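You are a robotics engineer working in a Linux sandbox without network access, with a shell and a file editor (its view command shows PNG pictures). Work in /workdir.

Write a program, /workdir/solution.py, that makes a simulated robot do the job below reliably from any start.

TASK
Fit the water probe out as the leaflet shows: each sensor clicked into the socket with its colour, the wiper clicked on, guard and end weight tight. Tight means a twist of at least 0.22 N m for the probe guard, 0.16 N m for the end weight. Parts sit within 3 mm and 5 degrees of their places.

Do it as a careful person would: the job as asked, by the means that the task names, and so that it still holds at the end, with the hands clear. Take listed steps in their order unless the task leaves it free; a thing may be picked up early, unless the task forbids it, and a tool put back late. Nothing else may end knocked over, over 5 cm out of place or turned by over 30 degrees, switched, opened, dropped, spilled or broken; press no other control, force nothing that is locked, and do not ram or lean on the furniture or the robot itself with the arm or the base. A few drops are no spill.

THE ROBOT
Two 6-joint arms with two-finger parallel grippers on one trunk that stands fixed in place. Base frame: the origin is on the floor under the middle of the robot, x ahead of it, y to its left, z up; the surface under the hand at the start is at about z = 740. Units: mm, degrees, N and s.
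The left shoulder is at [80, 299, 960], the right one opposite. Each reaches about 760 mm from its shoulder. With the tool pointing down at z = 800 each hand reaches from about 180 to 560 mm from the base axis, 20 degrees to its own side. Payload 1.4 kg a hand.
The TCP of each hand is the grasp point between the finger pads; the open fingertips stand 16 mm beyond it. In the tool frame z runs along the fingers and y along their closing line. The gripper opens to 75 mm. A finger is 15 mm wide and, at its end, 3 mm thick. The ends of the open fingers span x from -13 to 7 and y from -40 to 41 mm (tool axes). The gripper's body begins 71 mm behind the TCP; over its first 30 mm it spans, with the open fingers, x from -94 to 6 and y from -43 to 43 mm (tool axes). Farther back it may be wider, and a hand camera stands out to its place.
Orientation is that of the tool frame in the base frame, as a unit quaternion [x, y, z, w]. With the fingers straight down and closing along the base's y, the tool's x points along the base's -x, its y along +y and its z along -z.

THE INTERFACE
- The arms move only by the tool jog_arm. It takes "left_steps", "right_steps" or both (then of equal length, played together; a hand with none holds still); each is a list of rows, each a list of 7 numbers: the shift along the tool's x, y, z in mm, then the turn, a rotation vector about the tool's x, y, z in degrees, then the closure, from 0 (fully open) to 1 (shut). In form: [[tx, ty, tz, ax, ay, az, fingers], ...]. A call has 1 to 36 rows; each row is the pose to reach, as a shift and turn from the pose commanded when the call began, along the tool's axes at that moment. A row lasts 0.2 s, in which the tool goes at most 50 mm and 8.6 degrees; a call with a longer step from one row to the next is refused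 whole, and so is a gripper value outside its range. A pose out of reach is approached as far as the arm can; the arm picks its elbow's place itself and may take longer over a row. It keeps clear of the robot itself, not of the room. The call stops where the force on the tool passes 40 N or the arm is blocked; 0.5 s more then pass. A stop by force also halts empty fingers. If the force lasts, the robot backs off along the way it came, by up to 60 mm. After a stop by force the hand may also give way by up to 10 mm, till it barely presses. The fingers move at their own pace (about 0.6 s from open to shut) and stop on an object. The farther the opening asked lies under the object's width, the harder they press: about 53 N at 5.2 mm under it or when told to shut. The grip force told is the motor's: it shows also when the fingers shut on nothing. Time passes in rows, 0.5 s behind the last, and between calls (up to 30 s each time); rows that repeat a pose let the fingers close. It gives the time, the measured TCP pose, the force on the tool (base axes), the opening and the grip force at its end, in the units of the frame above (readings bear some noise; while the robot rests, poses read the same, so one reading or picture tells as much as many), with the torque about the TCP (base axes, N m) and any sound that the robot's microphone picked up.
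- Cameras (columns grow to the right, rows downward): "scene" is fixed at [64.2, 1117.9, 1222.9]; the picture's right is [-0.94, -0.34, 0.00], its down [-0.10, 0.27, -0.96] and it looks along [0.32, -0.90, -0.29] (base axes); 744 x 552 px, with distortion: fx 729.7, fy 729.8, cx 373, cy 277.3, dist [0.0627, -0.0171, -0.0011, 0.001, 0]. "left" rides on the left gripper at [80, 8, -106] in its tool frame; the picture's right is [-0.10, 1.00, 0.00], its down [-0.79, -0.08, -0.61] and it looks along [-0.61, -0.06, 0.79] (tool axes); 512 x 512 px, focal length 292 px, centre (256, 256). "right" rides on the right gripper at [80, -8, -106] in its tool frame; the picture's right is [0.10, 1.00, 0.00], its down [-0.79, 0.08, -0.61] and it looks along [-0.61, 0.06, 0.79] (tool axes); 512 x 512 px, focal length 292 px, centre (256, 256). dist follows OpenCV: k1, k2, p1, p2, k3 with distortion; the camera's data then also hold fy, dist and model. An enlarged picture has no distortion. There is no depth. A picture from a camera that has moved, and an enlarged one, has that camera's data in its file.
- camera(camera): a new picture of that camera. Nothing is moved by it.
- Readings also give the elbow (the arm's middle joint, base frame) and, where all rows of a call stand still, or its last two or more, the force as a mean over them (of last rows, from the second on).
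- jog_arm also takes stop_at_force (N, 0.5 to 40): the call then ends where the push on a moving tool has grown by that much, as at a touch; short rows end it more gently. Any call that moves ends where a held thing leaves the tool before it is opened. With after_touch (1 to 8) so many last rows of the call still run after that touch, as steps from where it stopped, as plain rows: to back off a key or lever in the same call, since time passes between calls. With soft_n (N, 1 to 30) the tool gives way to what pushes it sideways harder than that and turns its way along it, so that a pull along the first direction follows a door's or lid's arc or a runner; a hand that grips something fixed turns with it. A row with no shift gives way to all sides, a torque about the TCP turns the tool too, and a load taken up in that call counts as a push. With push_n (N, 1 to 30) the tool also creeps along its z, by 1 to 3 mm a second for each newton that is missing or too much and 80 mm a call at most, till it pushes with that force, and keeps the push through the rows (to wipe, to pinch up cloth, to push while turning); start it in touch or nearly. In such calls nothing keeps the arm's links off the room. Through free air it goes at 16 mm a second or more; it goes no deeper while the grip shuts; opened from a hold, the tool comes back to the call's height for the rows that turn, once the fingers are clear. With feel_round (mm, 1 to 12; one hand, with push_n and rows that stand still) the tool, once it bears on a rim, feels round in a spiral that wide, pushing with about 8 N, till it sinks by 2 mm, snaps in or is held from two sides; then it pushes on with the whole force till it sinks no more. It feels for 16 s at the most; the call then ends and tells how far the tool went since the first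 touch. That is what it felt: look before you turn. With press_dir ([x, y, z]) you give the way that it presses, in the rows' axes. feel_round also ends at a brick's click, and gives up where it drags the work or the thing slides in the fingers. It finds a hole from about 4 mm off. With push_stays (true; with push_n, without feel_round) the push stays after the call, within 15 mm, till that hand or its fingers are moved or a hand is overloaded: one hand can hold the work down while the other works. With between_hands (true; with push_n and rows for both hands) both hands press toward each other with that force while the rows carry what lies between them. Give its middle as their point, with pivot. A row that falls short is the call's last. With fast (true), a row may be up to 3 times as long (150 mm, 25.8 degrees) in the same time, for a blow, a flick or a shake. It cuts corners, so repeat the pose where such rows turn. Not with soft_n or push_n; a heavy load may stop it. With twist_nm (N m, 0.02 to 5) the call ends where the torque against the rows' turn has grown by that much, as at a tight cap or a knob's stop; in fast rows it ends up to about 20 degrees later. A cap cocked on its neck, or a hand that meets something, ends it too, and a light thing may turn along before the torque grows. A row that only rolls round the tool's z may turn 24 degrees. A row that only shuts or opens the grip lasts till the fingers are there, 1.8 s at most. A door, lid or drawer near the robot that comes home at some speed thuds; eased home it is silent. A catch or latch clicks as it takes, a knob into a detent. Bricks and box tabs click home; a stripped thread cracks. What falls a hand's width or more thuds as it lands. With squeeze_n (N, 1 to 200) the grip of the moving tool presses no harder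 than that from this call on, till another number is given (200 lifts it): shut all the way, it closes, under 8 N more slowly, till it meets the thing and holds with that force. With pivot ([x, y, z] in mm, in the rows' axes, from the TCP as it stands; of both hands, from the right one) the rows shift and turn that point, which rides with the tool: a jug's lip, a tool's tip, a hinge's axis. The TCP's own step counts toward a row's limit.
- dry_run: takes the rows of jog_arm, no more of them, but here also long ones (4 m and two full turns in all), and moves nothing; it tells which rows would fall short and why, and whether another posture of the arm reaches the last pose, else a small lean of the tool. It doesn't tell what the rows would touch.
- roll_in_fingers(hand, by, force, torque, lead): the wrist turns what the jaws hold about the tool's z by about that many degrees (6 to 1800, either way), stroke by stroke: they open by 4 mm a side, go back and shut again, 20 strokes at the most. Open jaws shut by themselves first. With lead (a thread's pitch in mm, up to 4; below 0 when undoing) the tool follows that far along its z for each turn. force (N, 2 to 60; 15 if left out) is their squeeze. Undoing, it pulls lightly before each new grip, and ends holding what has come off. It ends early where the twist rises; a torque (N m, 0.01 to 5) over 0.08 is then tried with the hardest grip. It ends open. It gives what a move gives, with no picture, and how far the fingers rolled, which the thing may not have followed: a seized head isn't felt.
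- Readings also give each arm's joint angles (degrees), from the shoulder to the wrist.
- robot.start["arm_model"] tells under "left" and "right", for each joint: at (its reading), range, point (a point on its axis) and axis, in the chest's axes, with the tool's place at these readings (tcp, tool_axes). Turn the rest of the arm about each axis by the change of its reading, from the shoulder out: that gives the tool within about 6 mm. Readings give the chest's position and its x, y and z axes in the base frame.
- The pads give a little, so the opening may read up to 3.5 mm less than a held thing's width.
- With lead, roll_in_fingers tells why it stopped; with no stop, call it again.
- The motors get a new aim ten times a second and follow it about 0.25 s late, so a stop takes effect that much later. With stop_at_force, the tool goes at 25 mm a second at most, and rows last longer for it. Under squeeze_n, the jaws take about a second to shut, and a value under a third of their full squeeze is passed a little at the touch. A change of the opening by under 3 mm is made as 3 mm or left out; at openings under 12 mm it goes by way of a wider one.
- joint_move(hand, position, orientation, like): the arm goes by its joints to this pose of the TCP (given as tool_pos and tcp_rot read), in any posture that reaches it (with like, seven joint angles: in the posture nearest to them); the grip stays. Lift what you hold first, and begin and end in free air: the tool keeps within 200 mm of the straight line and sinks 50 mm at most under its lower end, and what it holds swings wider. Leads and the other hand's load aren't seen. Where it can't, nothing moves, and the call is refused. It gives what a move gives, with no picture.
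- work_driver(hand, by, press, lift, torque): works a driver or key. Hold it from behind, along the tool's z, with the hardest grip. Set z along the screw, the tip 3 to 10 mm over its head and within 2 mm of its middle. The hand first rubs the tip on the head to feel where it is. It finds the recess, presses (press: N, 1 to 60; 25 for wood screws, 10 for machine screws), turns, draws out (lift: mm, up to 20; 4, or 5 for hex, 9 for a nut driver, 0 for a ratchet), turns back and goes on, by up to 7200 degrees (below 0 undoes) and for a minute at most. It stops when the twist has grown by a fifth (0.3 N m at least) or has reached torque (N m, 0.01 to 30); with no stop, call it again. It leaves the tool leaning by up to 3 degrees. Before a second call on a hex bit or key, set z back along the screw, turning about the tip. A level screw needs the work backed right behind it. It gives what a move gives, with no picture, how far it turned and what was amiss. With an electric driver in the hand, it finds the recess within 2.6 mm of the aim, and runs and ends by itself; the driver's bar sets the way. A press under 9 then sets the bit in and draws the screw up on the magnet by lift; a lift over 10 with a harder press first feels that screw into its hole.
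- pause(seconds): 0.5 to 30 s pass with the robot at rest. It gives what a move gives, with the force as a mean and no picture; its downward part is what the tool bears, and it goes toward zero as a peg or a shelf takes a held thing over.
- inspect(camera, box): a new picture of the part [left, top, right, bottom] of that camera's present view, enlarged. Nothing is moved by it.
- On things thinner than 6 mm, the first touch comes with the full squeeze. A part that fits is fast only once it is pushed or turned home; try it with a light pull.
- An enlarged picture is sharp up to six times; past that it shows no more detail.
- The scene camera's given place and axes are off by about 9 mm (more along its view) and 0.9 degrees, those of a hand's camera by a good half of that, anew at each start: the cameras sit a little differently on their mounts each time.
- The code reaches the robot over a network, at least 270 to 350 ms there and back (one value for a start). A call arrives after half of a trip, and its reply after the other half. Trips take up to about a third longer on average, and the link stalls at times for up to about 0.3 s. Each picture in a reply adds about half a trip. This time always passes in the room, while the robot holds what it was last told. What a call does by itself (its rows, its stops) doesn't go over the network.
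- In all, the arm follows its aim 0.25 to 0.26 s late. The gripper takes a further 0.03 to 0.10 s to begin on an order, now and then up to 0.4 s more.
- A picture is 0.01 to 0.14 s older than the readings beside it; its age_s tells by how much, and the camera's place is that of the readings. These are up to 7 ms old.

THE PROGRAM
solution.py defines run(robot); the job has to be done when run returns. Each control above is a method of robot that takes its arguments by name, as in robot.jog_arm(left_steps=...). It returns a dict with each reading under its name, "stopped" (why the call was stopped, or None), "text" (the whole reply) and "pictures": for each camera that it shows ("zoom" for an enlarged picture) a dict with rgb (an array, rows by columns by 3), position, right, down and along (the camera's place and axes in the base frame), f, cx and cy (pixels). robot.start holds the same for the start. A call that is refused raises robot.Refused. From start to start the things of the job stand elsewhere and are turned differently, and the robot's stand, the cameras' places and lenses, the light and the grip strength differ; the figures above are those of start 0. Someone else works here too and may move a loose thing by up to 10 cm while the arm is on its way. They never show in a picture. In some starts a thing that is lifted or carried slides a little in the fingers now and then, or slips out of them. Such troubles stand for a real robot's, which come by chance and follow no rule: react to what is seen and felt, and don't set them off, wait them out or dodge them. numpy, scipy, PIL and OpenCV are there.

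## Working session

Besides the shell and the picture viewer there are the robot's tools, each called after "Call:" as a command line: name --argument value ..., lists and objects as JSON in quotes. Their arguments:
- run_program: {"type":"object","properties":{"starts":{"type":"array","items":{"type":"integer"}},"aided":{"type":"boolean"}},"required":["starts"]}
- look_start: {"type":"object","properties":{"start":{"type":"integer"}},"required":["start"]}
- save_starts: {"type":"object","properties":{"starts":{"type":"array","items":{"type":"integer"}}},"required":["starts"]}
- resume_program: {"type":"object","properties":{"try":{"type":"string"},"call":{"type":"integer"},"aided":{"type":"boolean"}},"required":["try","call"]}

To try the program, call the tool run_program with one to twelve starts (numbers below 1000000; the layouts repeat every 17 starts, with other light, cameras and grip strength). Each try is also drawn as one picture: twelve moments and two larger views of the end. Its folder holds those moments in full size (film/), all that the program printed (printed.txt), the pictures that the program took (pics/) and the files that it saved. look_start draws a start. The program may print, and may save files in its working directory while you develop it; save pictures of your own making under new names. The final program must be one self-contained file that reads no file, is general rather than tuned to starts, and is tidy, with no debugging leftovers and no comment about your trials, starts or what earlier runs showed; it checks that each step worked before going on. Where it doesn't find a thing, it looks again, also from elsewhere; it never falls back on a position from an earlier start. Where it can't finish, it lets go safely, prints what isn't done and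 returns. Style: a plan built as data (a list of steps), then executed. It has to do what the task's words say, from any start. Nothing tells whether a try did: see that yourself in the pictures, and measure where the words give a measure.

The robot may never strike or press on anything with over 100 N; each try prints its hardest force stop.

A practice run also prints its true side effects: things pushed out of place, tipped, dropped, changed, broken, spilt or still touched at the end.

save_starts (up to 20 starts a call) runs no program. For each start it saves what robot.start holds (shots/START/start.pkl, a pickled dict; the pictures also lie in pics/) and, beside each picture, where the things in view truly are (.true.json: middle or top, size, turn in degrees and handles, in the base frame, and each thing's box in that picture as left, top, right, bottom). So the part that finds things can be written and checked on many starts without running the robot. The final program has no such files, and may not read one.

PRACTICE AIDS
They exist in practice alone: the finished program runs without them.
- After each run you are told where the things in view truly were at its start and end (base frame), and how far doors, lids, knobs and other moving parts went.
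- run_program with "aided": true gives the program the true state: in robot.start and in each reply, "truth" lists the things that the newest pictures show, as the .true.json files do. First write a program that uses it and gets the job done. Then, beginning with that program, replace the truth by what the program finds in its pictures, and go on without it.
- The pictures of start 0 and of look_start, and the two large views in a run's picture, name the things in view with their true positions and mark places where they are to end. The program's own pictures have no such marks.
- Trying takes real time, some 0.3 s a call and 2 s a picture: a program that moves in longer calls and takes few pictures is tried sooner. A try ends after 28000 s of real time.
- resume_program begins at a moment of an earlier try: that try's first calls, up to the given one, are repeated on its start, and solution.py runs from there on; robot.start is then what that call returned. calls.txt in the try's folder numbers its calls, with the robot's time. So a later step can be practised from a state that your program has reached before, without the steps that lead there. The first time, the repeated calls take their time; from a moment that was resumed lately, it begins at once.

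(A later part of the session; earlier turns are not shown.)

```bash
cd /workdir && ls && wc -l src/*.py && cat mk.sh && cat exp21.py && cat expb.py && cat devhooks.py
```

```text
__pycache__
cal_fing.py
cal_guard.py
cal_holder.py
cal_plug.py
cal_probe.py
calib.py
dev.py
devhooks.py
exp1.py
exp10.py
exp11.py
exp12.py
exp13.py
exp14.py
exp15.py
exp16.py
exp17.py
exp18.py
exp19.py
exp2.py
exp20.py
exp21.py
exp3.py
exp4.py
exp5.py
exp6.py
exp7.py
exp8.py
exp9.py
exp_base.py
expb.py
expc.py
lib0.py
mk.sh
mont.py
pics
runs
sh.sh
shots
solution.py
src
src_bak3
start0
sy.sh
t_det.py
t_det2.py
t_g.py
t_kin.py
t_kin2.py
t_plan.py
t_ring.py
t_stiff.py
t_sweep.py
tmp
  112 src/a_geom.py
  168 src/b_shapes.py
  114 src/c_parts.py
  263 src/d_vision.py
  231 src/e_arm.py
  102 src/f_room.py
   87 src/g_kit.py
  158 src/h_look.py
  111 src/i_plan.py
  140 src/j_handle.py
  181 src/k_fit.py
 1667 total
#!/bin/bash
# mk.sh upto exp.py
cd /workdir; cat src/[a-$1]_*.py devhooks.py expb.py $2 > solution.py; python3 -m py_compile solution.py
def run(robot):
    B=Fitter(robot)
    try:
        B.get_bearings(); B.things.update(from_truth(layout_truth(robot)))
        far=sorted(SENSORS,key=lambda n:-norm((B.things[PROBE].pose@KINDS[n].seat)[:3,3]-arm_base(1)))
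        for n,how in [(RING,B.slip_on),*[(n,B.click_in) for n in (*far,SHAFT,BRUSH)],(GUARD,B.screw_on),(WEIGHT,B.screw_on)]:
            checkpoint(robot,B,n); say('STEP',n,_time.process_time())
            how(B.take(n)); B.fitted.append(n); B.things[n].pose=B.things[PROBE].pose@KINDS[n].seat
        for h in B.hands: B.drive(h,lookout(h,50))
        say('DONE')
    except Exception: say(traceback.format_exc())
    save_log()

def begin(robot,run,n,cls):
    B=restore(robot,run,n); B.__class__=cls
    for k,b in B.things.items():
        if k in KINDS and k!=PROBE: b.shape=KINDS[k].shape
    for h in B.hands:
        if h.load: h.grip=min(KINDS[h.load].carries,key=lambda g:norm(g.tool-h.grip.tool))
    return B
RUN={0:'013_start17',3:'013_start20',**{k:f'013_start{k}' for k in (1,2,4,5,6,7,8)},**{k:f'014_start{k}' for k in range(9,17)}}
def layout_truth(robot):
    T0={t['name']:t for t in robot.start['truth']}
    for k,r in RUN.items():
        T=pickle.load(open(f'/workdir/runs/{r}/log.pkl','rb'))[-1]['T']
        if all(norm(vec(*T[n]['centre'])-T0[n]['centre'])<4 for n in T0 if n in T): say('layout',k); return T

# ---- development hooks (not part of the final program)
import pickle, os, sys, time as _time, traceback
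np.set_printoptions(precision=2,suppress=True,linewidth=220)
_say=open('say.txt','a',buffering=1); LOG=[]; CALLS=[]; _N=[0]; _LAST={}
def say(*a): print(f'[{_N[0]}]',*a,file=_say)
_call0=Link.call
def _call(self,control,**arguments):
    try: r=_call0(self,control,**arguments)
    except Exception as e:
        say('REFUSED',control,e); raise
    _N[0]+=1
    CALLS.append(dict(n=_N[0],control=control,args=arguments,reply={k:v for k,v in r.items() if k not in('pictures','arm_model')},aims=[x.as_read(x.aim) for x in self.hands]))
    if 'truth' in r: _LAST['truth']={t['name']:t for t in r['truth']}
    if control in('jog_arm','pause','joint_move','roll_in_fingers'):
        h=[x for x in self.hands if x.name+'_steps' in arguments or arguments.get('hand')==x.name]
        extra=[l for l in r['text'].split('\n') if not l.startswith(('left_','right_','chest','t:','left joints','right joints'))]
        for x in h[:2] or self.hands[:1]:
            rows=arguments.get(x.name+'_steps'); e=''
            if rows:
                g=x.truly(x.as_read(x.aim)@pose(rows[-1][:3],rotation(rows[-1][3:6]))); e=f"n{len(rows)} err {x.tool[:3,3]-g[:3,3]} {rotvec_of(x.tool@inv(g))}"
            say(f"  {x.name[0]} t{r['t']} {x.tool[:3,3]} {e} F{r[x.name+'_wrist_force']} T{r[x.name+'_wrist_torque']} gap {x.gap}/{r[x.name+'_finger_force']}",{k:(np.round(v,2).tolist()) for k,v in arguments.items() if not k.endswith('_steps') and k!='hand'} or '',' | '.join(extra))
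    return r
Link.call=_call
def dump(tag,view,bodies=(),g=0.7):
    im=(255*(view.rgb/255.)**g).astype(np.uint8)
    cols=[(255,0,255),(0,255,255),(255,255,0),(255,128,0),(0,255,0),(255,255,255),(255,0,0)]
    for k,b in enumerate(bodies):
        for p in view.outline(b,bodies)[1]: cv2.circle(im,(int(p[0]*8+.5),int(p[1]*8+.5)),5,cols[k%7],-1,cv2.LINE_AA,3)
    cv2.putText(im,f'{_N[0]} {tag}',(4,16),0,0.5,(255,255,0),1)
    os.makedirs('dbg',exist_ok=True); cv2.imwrite(f'dbg/{_N[0]:04d}_{tag}.jpg',im[...,::-1],[1,88])
def keep(tag,view,**kw):
    LOG.append(dict(tag=tag,n=_N[0],rgb=view.rgb,pose=view.pose.copy(),f=view.f,centre=view.centre,**kw))
def save_log(): pickle.dump(LOG,open('log.pkl','wb')); pickle.dump(CALLS,open('calls.pkl','wb'))
class _P(pickle.Pickler):
    def persistent_id(self,o):
        if o is _LAST.get('robot'): return 'robot'
        if (isinstance(o,type) or type(o).__name__=='function') and globals().get(o.__name__) is o: return 'g:'+o.__name__
class _U(pickle.Unpickler):
    def persistent_load(self,p): return _LAST['robot'] if p=='robot' else globals()[p[2:]]
def checkpoint(robot,obj,tag=''):
    _LAST['robot']=robot; os.makedirs('ck',exist_ok=True)
    _P(open(f'ck/{_N[0]}.pkl','wb')).dump(obj); say('CHECKPOINT',_N[0],tag)
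def restore(robot,run,n):
    _LAST['robot']=robot; _N[0]=n
    return _U(open(f'/workdir/runs/{run}/ck/{n}.pkl','rb')).load()

TN={'bumper ring':'bumper ring','green sensor':'green oxygen sensor','blue sensor':'blue acidity sensor','yellow sensor':'yellow turbidity sensor','red sensor':'red conductivity sensor','wiper shaft':'wiper shaft','wiper brush':'wiper brush','probe guard':'probe guard','end weight':'end weight','sensor holder':'sensor holder','leaflet':'probe leaflet'}
def from_truth(T):
    out={}
    for n,tn in TN.items():
        if tn not in T: continue
        t=T[tn]; c=vec(*t['centre'])
        if n==GUARD and t['tilt']>45: at=pointing(c-66*heading(t['yaw']),heading(t['yaw']))
        else: at=upright((c[0],c[1],t['foot_top_z'][0]),t['yaw'])
        out[n]=Body(KINDS[n].shape,at)
    return out

def note(tag,view,bodies,hand,name,*a,**kw):
    say(tag,name,*a); dump(tag+'_'+str(name).split()[-1 if name not in SENSORS else 0],view,bodies)
    ok,j=cv2.imencode('.jpg',view.rgb[...,::-1],[1,95])
    LOG.append(dict(tag=tag,n=_N[0],jpg=j,pose=view.pose.copy(),f=view.f,centre=view.centre,name=name,hand=hand.name,tool=hand.tool,gap=hand.gap,poses=[b.pose.copy() for b in bodies],T=_LAST.get('truth'),score=a[0],**kw))
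def rel(h,P):
    r=inv(P)@h.tool@h.held; return np.r_[r[:3,3],np.degrees(r[:2,2])].round(1)
def true_rel(n):
    t=_LAST.get('truth',{}).get(TN[n]); return t and ('T',*map(int,t['centre'][:2]),int(t['foot_top_z'][0]),int(t['yaw']),t['tilt'])
```

```bash
cd /workdir && cat src/i_plan.py src/j_handle.py
```

```text
# ------------------------------------------------------------------ choosing hands and grips

HANDY = 10


class Choice:
    """A hand, a grip and the tool pose that takes it, with how comfortable that is and where it is to lead."""

    def __init__(self, ease, hand, grip, tool, goal=None):
        self.ease, self.hand, self.grip, self.tool, self.goal = ease, hand, grip, tool, goal


def backed(tools, back, lift):
    """Tool poses drawn back along the level part of the fingers, and lifted."""
    tools = np.array(tools)
    tools[..., :3, 3] += lift * UP - back * tools[..., :3, 2] * (1, 1, 0)
    return tools


def best_of(choices):
    return max((choice for choice in choices if choice.ease > 0), key=lambda choice: choice.ease, default=None)


def holding(room, hand, name, at, grip, lifts=(30, 60), in_sight=True, near=None):
    """The best way for this hand to hold the part with this grip at a pose, and to go up from there, turned little
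    from the tool pose near. The arm is stiffest where the fingers point straight away from its base."""
    part, room = KINDS[name], room.but(name)
    tools = np.array([at @ spin @ grip.tool for spin in part.spins])
    tools = tools[(arm_posture(hand.side, tools, hand.offsets)[0] > 3) & (abs(tools[:, 2, 1]) < 0.6)]
    if near is not None:
        tools = tools[tools[:, :3, 1] @ near[:3, 1] > np.cos(np.radians(14))] if KINDS[name].is_round else tools
    if not len(tools):
        return Choice(-99, hand, grip, None)
    ease = room.plus(name, Body(part.shape, at)).ease(hand, tools, grip.opening)
    for lift in lifts:
        free = ease > 0
        if free.any():
            ease[free] = np.minimum(ease[free], room.ease(hand, backed(tools[free], 0, lift), grip.opening))
    ease *= 1 - abs(tools[:, 2, 1]) - 0.3 * abs(tools[:, :3, 1] @ unit((at[:3, 3] - arm_base(hand.side)) * (1, 1, 0)))
    if in_sight:
        eyes = backed(tools, 25, 25) @ vec(80, 8 * hand.side, -106, 1)
        ease *= np.where(room.screened(apply(at, part.middle) + 4 * UP, eyes[:, :3]), 0.3, 1)
    return Choice(ease.max(), hand, grip, tools[ease.argmax()])


def seating(room, hand, name, grip):
    part = KINDS[name]
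    lowest = room.things[PROBE].pose @ part.seat @ pose((0, 0, part.let_go))
    return holding(room, hand, name, lowest, grip, (part.gates[0] / 2, part.gates[0] + 20), False)


def picks(room, hands, name, at, seatings):
    """The ways to take the part from this pose that also let it be fitted. seatings caches the latter."""
    for hand in hands:
        for grip in KINDS[name].grips:
            if (hand, grip) not in seatings:
                seatings[hand, grip] = seating(room, hand, name, grip).ease
            if seatings[hand, grip] > 0:
                choice = holding(room, hand, name, at, grip)
                choice.ease = min(choice.ease, seatings[hand, grip]) * (1 - grip.cost / 30)
                yield choice


def free_places(room, name, at, is_bare):
    """Poses on bare table in which the part keeps clear of the other things, the handiest first,
    each with the effort of getting there."""
    part, others = KINDS[name], room.others(name)
    middle = apply(at, part.middle)
    turns = range(-180, 180, 30) if not part.is_round or at[2, 2] < 0.5 else [0]
    moves = [(norm((x, y)) / 30 + abs(turn) / 60, vec(x, y, 0), turn)
             for x in range(-300, 101, 50) for y in range(-250, 251, 50) for turn in turns]
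    for effort, shift, turn in sorted(moves, key=lambda move: move[0]):
        place = shifted(turned(at, turn * UP, middle), shift)
        skin = apply(place, part.shape.skin())
        vacated = part.shape.distance(apply(inv(at), skin)) < 25
        if (is_bare(skin) | vacated).all() and all(
                body.shape.distance(apply(inv(body.pose), skin)).min() > 30 for body in others):
            yield place, effort


def stagings(room, hands, name, at, is_bare, seatings):
    """Ways to carry the part to a pose on the table from which it can be taken to be fitted."""
    carries = [holding(room, hand, name, at, grip) for hand in hands for grip in KINDS[name].carries]
    carries = sorted((carry for carry in carries if carry.ease > 0), key=lambda carry: carry.grip.cost - carry.ease)
    for place, effort in free_places(room, name, at, is_bare) if carries else ():
        onward = best_of(picks(room, hands, name, place, seatings))
        if onward is None or onward.ease < HANDY:
            continue
        for carry in carries[:12]:
            tools = [shifted(place @ inv(at) @ carry.tool, lift * UP) for lift in (0, 30, 60)]
            ease = min(room.but(name).ease(carry.hand, tools, carry.grip.opening).min(), carry.ease, 1.4 * onward.ease)
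            if ease > 0:
                yield Choice(ease * (1 - (carry.grip.cost + effort) / 50), carry.hand, carry.grip, carry.tool, place)


def sweeps(room, hands, name, working):
    """The ways to screw the part home: each with the tool pose at which a stroke begins, and the stroke's angle."""
    part, room = KINDS[name], room.but(name)
    seat = (room.things[PROBE].pose @ part.seat)[:3, 3]
    for hand in hands:
        for grip in part.wrenches:
            ahead = azimuth_of(seat - arm_base(hand.side))
            tools = np.array([upright(seat, ahead + turn) @ grip.tool for turn in range(55, -56, -5)])
            free = np.minimum(room.ease(hand, tools, 75), room.ease(hand, backed(tools, 0, part.rest), 75)) > 16
            edges = np.flatnonzero(np.diff(np.r_[0, free, 0]))
            for first, end in zip(edges[::2], edges[1::2]):
                angle = 5 * (end - 1 - first)
                ease = angle - 40 - 5 * grip.cost + 15 * (hand is working)
                yield Choice(ease, hand, grip, tools[first], angle)


# ------------------------------------------------------------------ picking up and putting down

TOUCH = 4.5


class Handler(Bench):
    """Picks parts up, carries them and lets them down."""

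    def reach(self, hand, goal, within=0.8, tries=3):
        """A short move, repeated for what the joints' friction leaves undone."""
        for _ in range(tries):
            if hand.go(goal, stride=12) or norm(hand.tool[:3, 3] - goal[:3, 3]) < within:
                return

    def lower(self, hand, goal, step=5):
        """Takes the command straight down to the goal. Ends where the tool stays behind, as at a touch."""
        hand.aim = hand.tool
        while hand.aim[2, 3] > goal[2, 3] + 0.1 and hand.tool[2, 3] < hand.aim[2, 3] + TOUCH:
            drift = (goal - hand.tool)[:3, 3] * (1, 1, 0)
            drop = min(step, hand.aim[2, 3] - goal[2, 3])
            if hand.move(shifted(hand.aim, 0.4 * drift - drop * UP), stride=4):
                return

    def look_at(self, hand, name, radius):
        """Measures a thing anew within radius (mm) of its place. Returns whether it is there."""
        thing = self.things[name]
        view = hand.view(around(thing, radius / 2))
        view.blockers += self.room.others(name)
        seen = Body(thing.shape, thing.pose, slack(radius / 2, (1.5, 1.5, radius / 2)))
        score = settle(view, seen, radius, depths=(-radius / 2, 0, radius / 2))
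        note("look", view, [seen], hand, name, round(score, 2), seen.pose[:3, 3], (seen.pose - thing.pose)[:3, 3], rotvec_of(seen.pose @ inv(thing.pose)))  # DEV
        if score > 0.55:
            thing.pose = seen.pose
        return score > 0.55

    def look_at_load(self, hand, view=None):
        """Measures how the load sits in the fingers, which it may have slid or swung in."""
        shape, tool = KINDS[hand.load].shape, hand.tool
        pinch, best = along(tool, 9), (0, None)
        for radius, swings in ((3, [0]), (12, range(-30, 31, 10))):
            if view is None or radius > 3:
                view = hand.view(around(Body(shape, hand.load_pose), 2 * radius - 6))
                view.blockers += self.room.others()
            for angle in swings:
                seen = Body(shape, turned(hand.load_pose, angle * tool[:3, 1], pinch))
                lever = np.eye(6)
                lever[:3, 3:] = np.radians(np.cross(np.eye(3), seen.pose[:3, 3] - pinch).T)
                seen.slack = lever @ slack((radius / 3, 0.3, radius / 3), (0.8, 3, 0.8), tool[:3, :3]) @ lever.T
                best = max(best, (settle(view, seen, radius), seen), key=lambda trial: trial[0])
            note("load", view, [best[1] or seen], hand, hand.load, round(best[0], 2), (inv(tool) @ (best[1] or seen).pose - hand.held)[:3, 3], rotvec_of(inv(tool) @ (best[1] or seen).pose @ inv(hand.held)))  # DEV
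            if best[0] > 0.5:
                hand.held = inv(tool) @ best[1].pose
                return

    def stand_off(self, choice, name, back, lift):
        """A pose back from the grip, with a free way to it, from which the camera sees the part well."""
        hand, thing = choice.hand, self.things[name]

        def merit(stand):
            way = self.room.ease(hand, line_of(choice.tool, stand, 10, 90), choice.grip.opening)
            lens = hand.lens(stand)
            seen = len(lens.outline(thing, self.room.others())[0]) / len(lens.outline(thing, whole=True)[0])
            return min(way.min(), 0) + min(way[-1], 15) / 15 + min(seen, 0.7) - (stand - choice.tool)[2, 3] / 300

        return max((backed(choice.tool, share * back, lift + more) for more in (0, 15, 40) for share in (1, 0.5, 0)),
                   key=merit)

    def pick(self, name, choice):
        hand, grip, part = choice.hand, choice.grip, KINDS[name]
        hand.closure = 1 - grip.opening / 75
        for radius, back, lift in ((25, 45, 60), (6, 25, 15)):
            self.travel(hand, self.stand_off(choice, name, back, lift))
            if not self.look_at(hand, name, radius):
                self.miss(name)
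                raise Trouble(f"the {name} is not where it was")
            choice = holding(self.room, hand, name, self.things[name].pose, grip, near=choice.tool)
            if choice.ease <= 0:
                raise Trouble(f"the {name} cannot be reached")
        stand = hand.tool
        self.reach(hand, choice.tool)
        hand.set_gap(0, squeeze_n=part.squeeze)
        say("gripped", hand.gap, (inv(choice.tool) @ hand.tool)[:3, 3])  # DEV
        if hand.gap < 1.5:
            hand.set_gap(grip.opening, squeeze_n=200)
            hand.go(stand)
            raise Trouble(f"the fingers missed the {name}")
        miss = (inv(hand.tool) @ choice.tool)[:3, 3] * (1, 0, 1)
        hand.held = shifted(inv(choice.tool) @ self.miss(name), miss)
        hand.load, hand.grip, hand.width = name, grip, hand.gap
        line = hand.tool
        for lift in (12, 42):
            hand.go(shifted(line, lift * UP), stride=10)
        self.look_at_load(hand)

    def let_go(self, hand, at, opening=None):
        """Opens the fingers, leaving the load at this pose, and takes them away."""
        self.things[hand.load], hand.load = Body(KINDS[hand.load].shape, at), None
        hand.set_gap(opening or hand.grip.opening, squeeze_n=200)
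        self.withdraw(hand)

    def withdraw(self, hand):
        """Takes the open fingers away from what they are next to."""
        gap, tool = hand.gap, hand.tool
        aways = [backed(tool, back, lift) for back, lift in ((25, 20), (10, 30), (0, 30), (45, 5))]
        hand.go(max(aways, key=lambda away: self.room.ease(hand, line_of(tool, away, 10, 90), gap).round().sum()),
                stride=12)

    def put_down(self, hand, place):
        """Lets the load down on the table, in this pose."""
        goal = place @ inv(hand.held)
        self.travel(hand, shifted(goal, 40 * UP))
        self.look_at_load(hand)
        place = put_to_rest(KINDS[hand.load], shifted(hand.load_pose, -40 * UP))
        goal = place @ inv(hand.held)
        self.reach(hand, shifted(goal, 10 * UP))
        self.lower(hand, shifted(goal, -8 * UP), step=3)
        hand.move(hand.tool)
        self.let_go(hand, place)

    def take(self, name):
        """Picks the part up so that it can be fitted, after setting it down more handily if need be."""
        seatings = {}
        for staged in range(3):
            if name not in self.things:
                self.search([name])
            at = self.things[name].pose
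            choice = best_of(picks(self.room, self.hands, name, at, seatings))
            if choice is None or choice.ease < HANDY and not staged and self.is_on_table(name):
                ways = stagings(self.room, self.hands, name, at, self.bare_table(), seatings)
                choice = best_of(itertools.islice(ways, 40)) or choice
            if choice is None:
                break
            say("choice", name, choice.hand.name, KINDS[name].carries.index(choice.grip), round(choice.ease), choice.goal is not None)  # DEV
            self.pick(name, choice)
            if choice.goal is None:
                return choice.hand
            self.put_down(choice.hand, choice.goal)
        raise Trouble(f"neither hand can take the {name}")
```

```bash
cd /workdir && cat src/k_fit.py src/g_kit.py src/h_look.py
```

```text
# ------------------------------------------------------------------ fitting the parts

THREAD_PITCH = 2.0


class Fitter(Handler):
    """Brings parts to the probe and makes them fast."""

    def see_probe(self, hand, also=(), radius=5):
        """The probe's pose as this hand sees it from where it is, and the picture, which shows these bodies too."""
        probe = self.things[PROBE]
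        whole = Group((probe.shape, pose()), *((KINDS[name].shape, KINDS[name].seat) for name in self.fitted))
        seen = Body(whole, probe.pose, slack(radius, 0.4))
        top = max([0] + [KINDS[name].seat[2, 3] + 2 * KINDS[name].middle[2] for name in self.fitted])
        face = [28 * heading(azimuth) + z * UP for azimuth in range(0, 360, 45) for z in (top - 80, top) if z > -40]
        view = hand.view(np.vstack([apply(probe.pose, face + [-35 * UP] * (top < 60)), *map(around, also)]))
        view.blockers += [body for body in self.room.others(PROBE, *self.fitted) if body not in also]
        score = settle(view, seen, radius, also)
        note("probe", view, [seen, *also], hand, hand.load, round(score, 2), (seen.pose - probe.pose)[:3, 3], rotvec_of(seen.pose @ inv(probe.pose)), fitted=list(self.fitted))  # DEV
        if score < 0.4:
            raise Trouble("the probe is not to be made out")
        view.blockers.append(seen)
        return seen.pose, view

    def see_seat(self, hand):
        """Measures the load and its seat in one picture. Returns the seat's pose."""
        part = KINDS[hand.load]
        probe, view = self.see_probe(hand, [Body(part.shape, hand.load_pose)])
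        self.look_at_load(hand, view)
        say("rel", rel(hand, probe @ part.seat), true_rel(hand.load))  # DEV
        return probe @ part.seat

    def gauge(self, hand, name, highest=9):
        """The seat's pose, and how far above it the part sits. A part that is not there counts as missing."""
        part = KINDS[name]
        probe, view = self.see_probe(hand, [self.things[name]])
        seat = probe @ part.seat
        trials = [Body(part.shape, seat @ pose((0, 0, height)), slack((0.5, 0.5, 1), (0.4, 0.4, 3)))
                  for height in np.arange(0, highest + 1, 1.5)]
        for trial in trials:
            fit([view], [trial], (1, 0.7, 0.5, 0.4))
        best = max(trials, key=lambda trial: view.agreement(trial)[0])
        height = (inv(seat) @ best.pose)[2, 3]
        note("gauge", view, [best], hand, name, round(view.agreement(best)[0], 2), (inv(seat) @ best.pose)[:3, 3], rotvec_of(inv(seat) @ best.pose), true_rel(name))  # DEV
        if view.agreement(best)[0] < 0.4:
            self.miss(name)
            raise Trouble(f"the {name} is not on the probe")
        self.things[name].pose = self.things[PROBE].pose @ part.seat @ pose((0, 0, height))
        return seat, height

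    def tool_for(self, hand, seat, height):
        """The tool pose, turned least from the present one, that holds the load this high above its seat."""
        at, now = seat @ pose((0, 0, height)), hand.load_pose
        if KINDS[hand.load].is_round:
            at = pose(at[:3, 3], rotation(swing(now[:3, 2], at[:3, 2])) @ now[:3, :3])
        return at @ inv(hand.held)

    def align(self, hand, height, aside):
        """Brings the load this high above its seat, shifted by aside. Returns the seat so shifted.
        Each correction ends with the same little motion, so that the joints' friction stays alike."""
        for _ in range(6):
            seat = shifted(self.see_seat(hand), aside)
            goal = self.tool_for(hand, seat, height)
            off = (goal @ hand.held - hand.load_pose)[:3, 3]
            if norm(off[:2]) < 0.9 and abs(off[2]) < 2.5 and norm(rotvec_of(goal @ inv(hand.tool))) < 1.5:
                break
            hand.go(shifted(goal, 4 * UP + 2 * goal[:3, 1]), goal, stride=5)
        return seat

    def insert(self, hand):
        """Takes the load over its seat and down through its gates, till it rests. Returns the seat."""
        name, part = hand.load, KINDS[hand.load]
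        choice = seating(self.room, hand, name, hand.grip)
        if choice.ease <= 0:
            raise Trouble(f"the {name} cannot be brought to its place")
        seat = self.things[PROBE].pose @ part.seat @ pose((0, 0, part.let_go))
        spin = inv(seat) @ choice.tool @ inv(hand.grip.tool)
        self.travel(hand, seat @ pose((0, 0, part.gates[0] + 20 - part.let_go)) @ spin @ hand.grip.tool)
        ahead = unit(hand.tool[:3, 2] * (1, 1, 0))
        for gate, below in zip(part.gates, [gate + 4 for gate in part.gates[1:]] + [part.rest - 1.5]):
            for aside in (0, 0, 1.5, -1.5):
                seat = self.align(hand, gate + 4, aside * ahead)
                start = hand.tool
                self.lower(hand, self.tool_for(hand, seat, max(below, gate - 12)))
                height = (inv(seat) @ hand.load_pose)[2, 3]
                say("lowered", gate, round(height, 1), hand.force, true_rel(name))  # DEV
                if height < gate - min((gate - below - 1.5) / 2, 5):
                    break
                hand.move(start)
            else:
                raise Trouble(f"the {name} does not go in")
            if below < gate - 12:
                self.lower(hand, self.tool_for(hand, seat, below), step=12)
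        return seat

    def press(self, hand, travel, hardest=44):
        """Pushes straight down, harder and harder, till it clicks or the tool has gone too far.
        Takes the push back, and returns whether it clicked."""
        line, eased, clicked = hand.tool, hand.aim, False
        for force in range(4, hardest + 1, 4):
            stopped = hand.move(nudged(hand.aim, give(hand.side, line, -4 * UP)), stride=2, turn=1)
            gone, clicked = (hand.tool - line)[:3, 3], self.link.heard("snap", "click")
            say("press", force, gone, hand.force, clicked)  # DEV
            if stopped or clicked or norm(gone[:2]) > 7 or -gone[2] > travel + 0.25 * force + 4:
                break
        hand.move(shifted(line, -travel * UP) if stopped else eased, stride=4)
        return clicked

    def slip_on(self, hand):
        """Lets the ring go over the neck, down which it slides."""
        name, part = hand.load, KINDS[hand.load]
        self.insert(hand)
        self.let_go(hand, self.things[PROBE].pose @ part.seat, 14)
        if self.gauge(hand, name, 24)[1] > 2:
            raise Trouble(f"the {name} is stuck on the neck")

    def click_in(self, hand):
        name, part = hand.load, KINDS[hand.load]
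        self.insert(hand)
        clicked = self.press(hand, part.rest)
        self.let_go(hand, self.things[PROBE].pose @ part.seat)
        if self.gauge(hand, name)[1] > (2 if clicked else 0.8):
            raise Trouble(f"the {name} has not clicked in")

    def turn(self, hand, axis, angle, **options):
        """Turns the command clockwise about the vertical through axis, following the thread down."""
        turns = np.linspace(0, angle, 1 + int(np.ceil(angle / 7)))[1:]
        return hand.move(*(shifted(turned(hand.aim, -turn * UP, axis), -turn / 360 * THREAD_PITCH * UP)
                           for turn in turns), turn=7.1, **options)

    def tighten(self, hand, axis, twist):
        """Turns on in small steps. Returns whether the torque has shown well over this twist several times."""
        shown = 0
        for _ in range(10):
            self.turn(hand, axis, 3, rest=2)
            shown += hand.twist_about(axis) > twist + 0.2
            say("twist", round(hand.twist_about(axis), 2))  # DEV
            if shown == 3:
                return True
        return False

    def screw_on(self, hand):
        """Sets the load on its thread and turns it a little, so that it stays."""
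        name, part = hand.load, KINDS[hand.load]
        seat = self.insert(hand)
        axis = hand.load_pose[:3, 3]
        ahead = [turned(hand.tool, -turn * UP, axis) for turn in range(5, 50, 5)]
        self.turn(hand, axis, 5 * np.cumprod(self.room.ease(hand, ahead, 75) > 10).sum() + 1)
        self.let_go(hand, self.things[PROBE].pose @ part.seat @ pose((0, 0, part.rest)))
        self.screw_home(name, hand)

    def screw_home(self, name, hand):
        """Turns the part stroke by stroke till it is down on its seat and tight."""
        part = KINDS[name]
        sweep = best_of(sweeps(self.room, self.hands, name, hand))
        if sweep is None:
            raise Trouble(f"there is no room to turn the {name}")
        hand, axis = sweep.hand, (self.things[PROBE].pose @ part.seat)[:3, 3]
        hand.closure, start = 0, shifted(sweep.tool, part.rest * UP)
        self.travel(hand, backed(start, 50, 10))
        self.reach(hand, backed(start, 15, 0), tries=1)
        tight = False
        for _ in range(int(3 * 360 * part.rest / THREAD_PITCH / sweep.goal)):
            seat, height = self.gauge(hand, name)
            if tight and height < 1.2:
                return self.withdraw(hand)
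            axis = seat[:3, 3]
            start = shifted(sweep.tool, axis - (self.things[PROBE].pose @ part.seat)[:3, 3] + height * UP)
            self.reach(hand, start, within=1.2, tries=2)
            hand.set_gap(0, squeeze_n=150 * part.twist + 5)
            hand.aim = shifted(hand.aim, 0 * UP)
            stopped = self.turn(hand, axis, sweep.goal, twist_nm=0.3)
            left = sweep.goal - wrap(azimuth_of(start[:3, 1]) - azimuth_of(hand.tool[:3, 1]))
            say("stroke", hand.gap, round(left), round(hand.twist_about(axis), 2), bool(stopped), true_rel(name))  # DEV
            tight = bool(stopped) and left > 30 and self.tighten(hand, axis, part.twist)
            hand.set_gap(75)
            back = wrap(azimuth_of(start[:3, 1]) - azimuth_of(hand.tool[:3, 1]))
            hand.go(*(turned(start, -turn * UP, axis) for turn in np.linspace(back, 0, 2 + int(back / 6))), turn=7.1)
        raise Trouble(f"the {name} does not get tight")


# ------------------------------------------------------------------ the things and how they are handled

LEAFLET, HOLDER, PROBE = "leaflet", "sensor holder", "probe"
RING, SHAFT, BRUSH, GUARD, WEIGHT = "bumper ring", "wiper shaft", "wiper brush", "probe guard", "end weight"
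SENSORS = [f"{colour} sensor" for colour in COLOURS]


def standing(azimuths=(0,), height=0):
    return [upright(UP * (TABLE + height), azimuth) for azimuth in azimuths]


def lying(radius, length, step):
    return [pointing(UP * (TABLE + radius) - length / 2 * heading(azimuth), heading(azimuth))
            for azimuth in range(0, 180, step)]


class Grip:
    """A way to hold a part: its point at this height, over the spot (x, y), lies between the pads, depth beyond
    the TCP. The fingers are raised by pitch from pointing down its axis. cost ranks the grips."""

    def __init__(self, height, pitch, opening, depth=11.5, azimuth=0, spot=(0, 0), cost=0):
        self.tool = pitched(vec(*spot, height), azimuth, pitch) @ pose((-1, 0, -depth))
        self.opening, self.cost = opening, cost


class Kind:
    """A kind of thing. rests are its poses on the table, which a search tries every grain (mm) by the outline
    of its cue."""

    def __init__(self, shape, rests, grain, cue=None):
        self.shape, self.rests, self.grain, self.cue = shape, rests, grain, cue
        self.middle = (shape.skin().min(0) + shape.skin().max(0)) / 2


class Part(Kind):
    """A thing to be fitted. seat is its place on the probe. On its way down it enters something narrow at each of
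    the gates, it is let down to rest without force, and the fingers leave it at let_go (all in mm above the seat).
    It can be fitted with any of its grips, and carried with those of carries too. A round part may be
    held and seated at any turn about its axis."""

    def __init__(self, *kind, seat, gates, rest, grips, carries=(), let_go=0, squeeze=200, is_round=True):
        super().__init__(*kind)
        self.seat, self.gates, self.rest, self.let_go, self.squeeze = seat, gates, rest, let_go, squeeze
        self.grips, self.carries, self.is_round = grips, [*grips, *carries], is_round
        self.spins = [upright((0, 0, 0), spin) for spin in (range(0, 360, 5) if is_round else [0])]


class Screw(Part):
    """A part that is screwed home with one of its wrenches (grips) till the twist (N m) is reached."""

    def __init__(self, *kind, twist, wrenches, **part):
        super().__init__(*kind, **part)
        self.twist, self.wrenches = twist, wrenches


def rod(shape, length, cue, socket, height, gates):
    return Part(shape, lying(6, length, 10), 4, cue, seat=pose((*socket, -12)), gates=gates, rest=3,
                grips=[Grip(height, pitch, 25, 8, cost=abs(pitch - 48) / 3) for pitch in (48, 40, 58)])


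KINDS = {
    PROBE: Kind(probe_shape(False), standing(height=PROBE_HEIGHT), 8, CUES["blue"]),
    LEAFLET: Kind(leaflet_shape(), standing(range(-150, -20, 5)), 12),
    HOLDER: Kind(holder_shape(), standing(range(0, 180, 8)), 9, DARK),
    RING: Part(ring_shape(), standing(), 5, CUES["orange"], seat=pose((0, 0, -25)), gates=[25], rest=21, let_go=22,
               squeeze=25, grips=[Grip(11.3, pitch, 22, spot=(0, side * 27.6), cost=abs(pitch - 45) / 1.5)
                                  for pitch in (45, 50, 54, 35) for side in (-1, 1)]),
    **{name: rod(sensor_shape(colour), 78, CUES[colour], SOCKETS[colour], 66, [12])
       for name, colour in zip(SENSORS, COLOURS)},
    SHAFT: rod(shaft_shape(), 102, None, (0, 0), 90, [78, 12]),
    BRUSH: Part(brush_shape(), [], 3, None, seat=upright((0, 0, 67.3), 180), gates=[8], rest=3, is_round=False,
                grips=[Grip(23, pitch, 34, 11, azimuth, cost=abs(wrap(2 * azimuth)) / 20)
                       for pitch in (48, 58) for azimuth in (0, -15, 15, -30, 30, 180)]
                + [Grip(23, pitch, 46, 11, azimuth, spot=(7, 0), cost=5) for pitch in (48, 58) for azimuth in (-90, 90)]),
    GUARD: Screw(guard_shape(), lying(29, 132, 12) + standing(), 8, DARK, seat=pose((0, 0, -14)), gates=[110, 80, 14],
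                 rest=6, twist=0.22, wrenches=[Grip(15, 80, 75, 4), Grip(114, 75, 75, 4, cost=6)],
                 grips=[Grip(height, pitch, 75, depth, cost=abs(pitch - 80) / 4 + height / 20 + depth / 2 - 2)
                        for height in (15, 114) for pitch in (60, 70, 80, 90, 100) for depth in (4, 9)],
                 carries=[Grip(height, pitch, 75, depth, cost=depth / 2) for height in (13, 114) for depth in (4, 11)
                          for pitch in (-130, -110, -90, -75, -67, -58, -45, 50, 115, 130)]),
    WEIGHT: Screw(weight_shape(), standing(), 4, None, seat=pose((0, 0, 109.4)), gates=[10], rest=6, twist=0.16,
                  wrenches=[Grip(19, 70, 75, 8), Grip(19, 80, 75, 8, cost=1), Grip(19, 60, 75, 9, cost=2)],
                  grips=[Grip(17, pitch, 75, cost=abs(pitch - 47) / 3) for pitch in (47, 52, 40)],
                  carries=[Grip(17, pitch, 75) for pitch in (30, 15, 0)]),
}


# ------------------------------------------------------------------ finding the things

def lookout(hand, turn, out=210, pitch=25):
    """A pose from which the hand's camera overlooks the table, turned outward by so many degrees."""
    return pitched(arm_base(hand.side) + out * heading(turn * hand.side) + 115 * UP, turn * hand.side, pitch)


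def around(body, margin=0):
    skin = apply(body.pose, body.shape.skin())
    return np.vstack([skin + margin * way for way in (*np.eye(3), *-np.eye(3))])


def reversed_end_for_end(at, middle):
    return turned(at, 180 * at[:3, 0], apply(at, middle))


def put_to_rest(kind, at):
    """The pose nearest to this one in which the thing rests on the table."""
    rest = min(kind.rests, key=lambda rest: abs(abs(rest[2, 2]) - abs(at[2, 2])))
    axis = np.sign(at[2, 2]) * UP if rest[2, 2] > 0.5 else unit(at[:3, 2] * (1, 1, 0))
    at = turned(at, swing(at[:3, 2], axis), apply(at, kind.middle))
    return shifted(at, UP * (apply(rest, kind.middle) - apply(at, kind.middle))[2])


class Bench:
    """The two hands and what they know of the bench."""

    def __init__(self, robot):
        self.link, self.room = Link(robot), Room({"trunk": Body(trunk_shape(), pose())})
        self.hands, self.things, self.fitted = self.link.hands, self.room.things, []

    def miss(self, name):
        """Takes the thing off the list of what stands where. Returns its last pose."""
        return self.things.pop(name).pose

    def is_on_table(self, name):
        thing = self.things[name]
        return apply(thing.pose, thing.shape.skin())[:, 2].min() < TABLE + 3 and (
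            name not in (*SENSORS, SHAFT) or thing.pose[2, 2] < 0.5)

    def bare_table(self):
        return lambda points: points[:, 0] > 280

    def travel(self, hand, goal, **options):
        """Takes the tool to the goal by a free way, after parking the other hand."""
        for other in self.hands:
            if other is not hand and norm(other.tool[:3, 3] - lookout(other, 50)[:3, 3]) > 20:
                self.drive(other, lookout(other, 50))
        self.drive(hand, goal, **options)

    def drive(self, hand, goal, **options):
        load = None if hand.load is None else apply(hand.held, KINDS[hand.load].shape.skin())
        for _ in range(3):
            route = self.room.route(hand, goal, max(hand.gap, 75 * (1 - hand.closure)), load)
            if route is None:
                raise Trouble(f"the {hand.name} hand finds no free way")
            if not hand.go(*route, **options):
                return
        raise Trouble(f"the {hand.name} arm is held up")

    def overviews(self):
        """Pictures of the table from one lookout after another."""
        left, right = self.hands
        for hand, *place in ((left, -35), (left, 0), (right, -35), (right, 0), (right, -25, 370, 33),
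                             (left, -25, 370, 33), (left, 35), (left, 10, 370, 33), (right, 10, 370, 33),
                             (right, 30), (right, -55, 330, 33), (left, -55, 330, 33)):
            self.travel(hand, lookout(hand, *place))
            yield hand, hand.wide_view()

    def sight_probe(self, hand, radius, depths=(0,)):
        """Looks at the probe, which also shows how the hand truly points."""
        probe = self.things[PROBE]
        seen = Body(probe.shape, probe.pose, slack(radius, radius / 6))
        view = hand.view(around(Body(KINDS[PROBE].shape, probe.pose), radius / 2))
        view.blockers += self.room.others(PROBE)
        score = settle(view, seen, radius, depths=depths)
        dump("probe", view, [seen]); say("probe", round(score, 2), seen.pose[:3, 3])  # DEV
        if score > 0.6:
            probe.pose = self.link.reconcile(hand, seen.pose)
            say("offsets", hand.offsets, probe.pose[:3, 3], azimuth_of(probe.pose[:3, 0]))  # DEV
        return score > 0.6

    def find_probe(self):
        kind, shape = KINDS[PROBE], probe_shape()
        for hand, wide in self.overviews():
            for score, at in scan(wide, kind.shape, kind.rests, (450, 100), 600, kind.grain, kind.cue):
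                if score < 0.25:
                    break
                body = Body(kind.shape, at, slack(25, 4))
                view = hand.view(around(body, 25))
                settle(view, body, 25, depths=(-45, -30, -15, 0, 15, 30, 45))
                trials = [Body(shape, body.pose @ upright((0, 0, 0), turn), slack(4, 5)) for turn in range(0, 360, 8)]
                body = max(trials, key=lambda trial: view.agreement(trial, within=1.2)[0])
                score = settle(view, body, 4)
                dump("find", view, [body]); say("find probe", round(score, 2), body.pose[:3, 3])  # DEV
                if score > 0.7:
                    self.things[PROBE] = Body(shape, self.link.reconcile(hand, body.pose))
                    return
        raise Trouble("the probe is not to be seen")

    def get_bearings(self):
        """Finds the probe, and by it and by the fingers how each hand and its camera truly sit."""
        for hand in self.hands:
            for turn in (0, 25, -25, 50):
                self.drive(hand, lookout(hand, turn))
                if hand.measure_mount() > 0.6:
                    break
        self.find_probe()
        for hand in self.hands:
            for turn, pitch, back in ((0, 25, 200), (-35, 55, 30), (0, 40, 40), (35, 55, 30)):
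                top = self.things[PROBE].pose[:3, 3]
                azimuth = azimuth_of(top - arm_base(hand.side)) + turn
                poses = [pitched(top + 90 * UP - (back + more) * heading(azimuth), azimuth, pitch - more / 8)
                         for more in range(0, 200, 20)]
                easy = self.room.ease(hand, poses, 75) > 22
                if easy.any():
                    self.travel(hand, poses[easy.argmax()])
                    self.sight_probe(hand, 12 if len(hand.sightings) > 1 else 40, (-20, 0, 20))

    def confirm(self, hand, name, at):
        """Looks closely at a place where a thing may be. Returns the agreement and the pose."""
        kind = KINDS[name]
        view = hand.view(around(Body(kind.shape, at), 2 * kind.grain))
        view.blockers += self.room.others(name)
        ways = [at, reversed_end_for_end(at, kind.middle)] if at[2, 2] < 0.5 else [at]
        trials = []
        for way in ways:
            body = Body(kind.shape, way, slack((10, 10, 6), (1, 1, 8)))
            settle(view, body, 2.5 * kind.grain, depths=(-10, 0, 10))
            share, count = view.agreement(body)
            whole = len(view.outline(body, whole=True)[0])
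            trials.append((share * min(1, 1.6 * count / max(whole, 1)), body))
        score, body = max(trials, key=lambda trial: trial[0])
        dump(name.split()[-1], view, [body]); keep("confirm", view, name=name, at=at, pose=body.pose, score=score, tool=hand.tool) if 0 else None  # DEV
        say("confirm", name, [round(t[0], 2) for t in trials], apply(body.pose, kind.middle), azimuth_of(body.pose[:3, 2 if at[2, 2] < .5 else 0]))  # DEV
        return score, body.pose

    def search(self, names):
        """Looks over the table till these things are found."""
        for name in names:
            self.things.pop(name, None)
        for hand, wide in self.overviews():
            keep("wide", wide, tool=hand.tool, probe=self.things[PROBE].pose)  # DEV
            for name in (name for name in names if name not in self.things):
                kind = KINDS[name]
                wide.blockers[1:] = self.room.others()
                for score, at in scan(wide, kind.shape, kind.rests, self.things[PROBE].pose[:3, 3], 480,
                                      kind.grain, kind.cue):
                    say("scan", name, round(score, 2), apply(at, kind.middle))  # DEV
                    if score > 0.3:
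                        score, at = self.confirm(hand, name, at)
                        if score > 0.6:
                            self.things[name] = Body(kind.shape, put_to_rest(kind, at))
                            break
            if all(name in self.things for name in names):
                return
```

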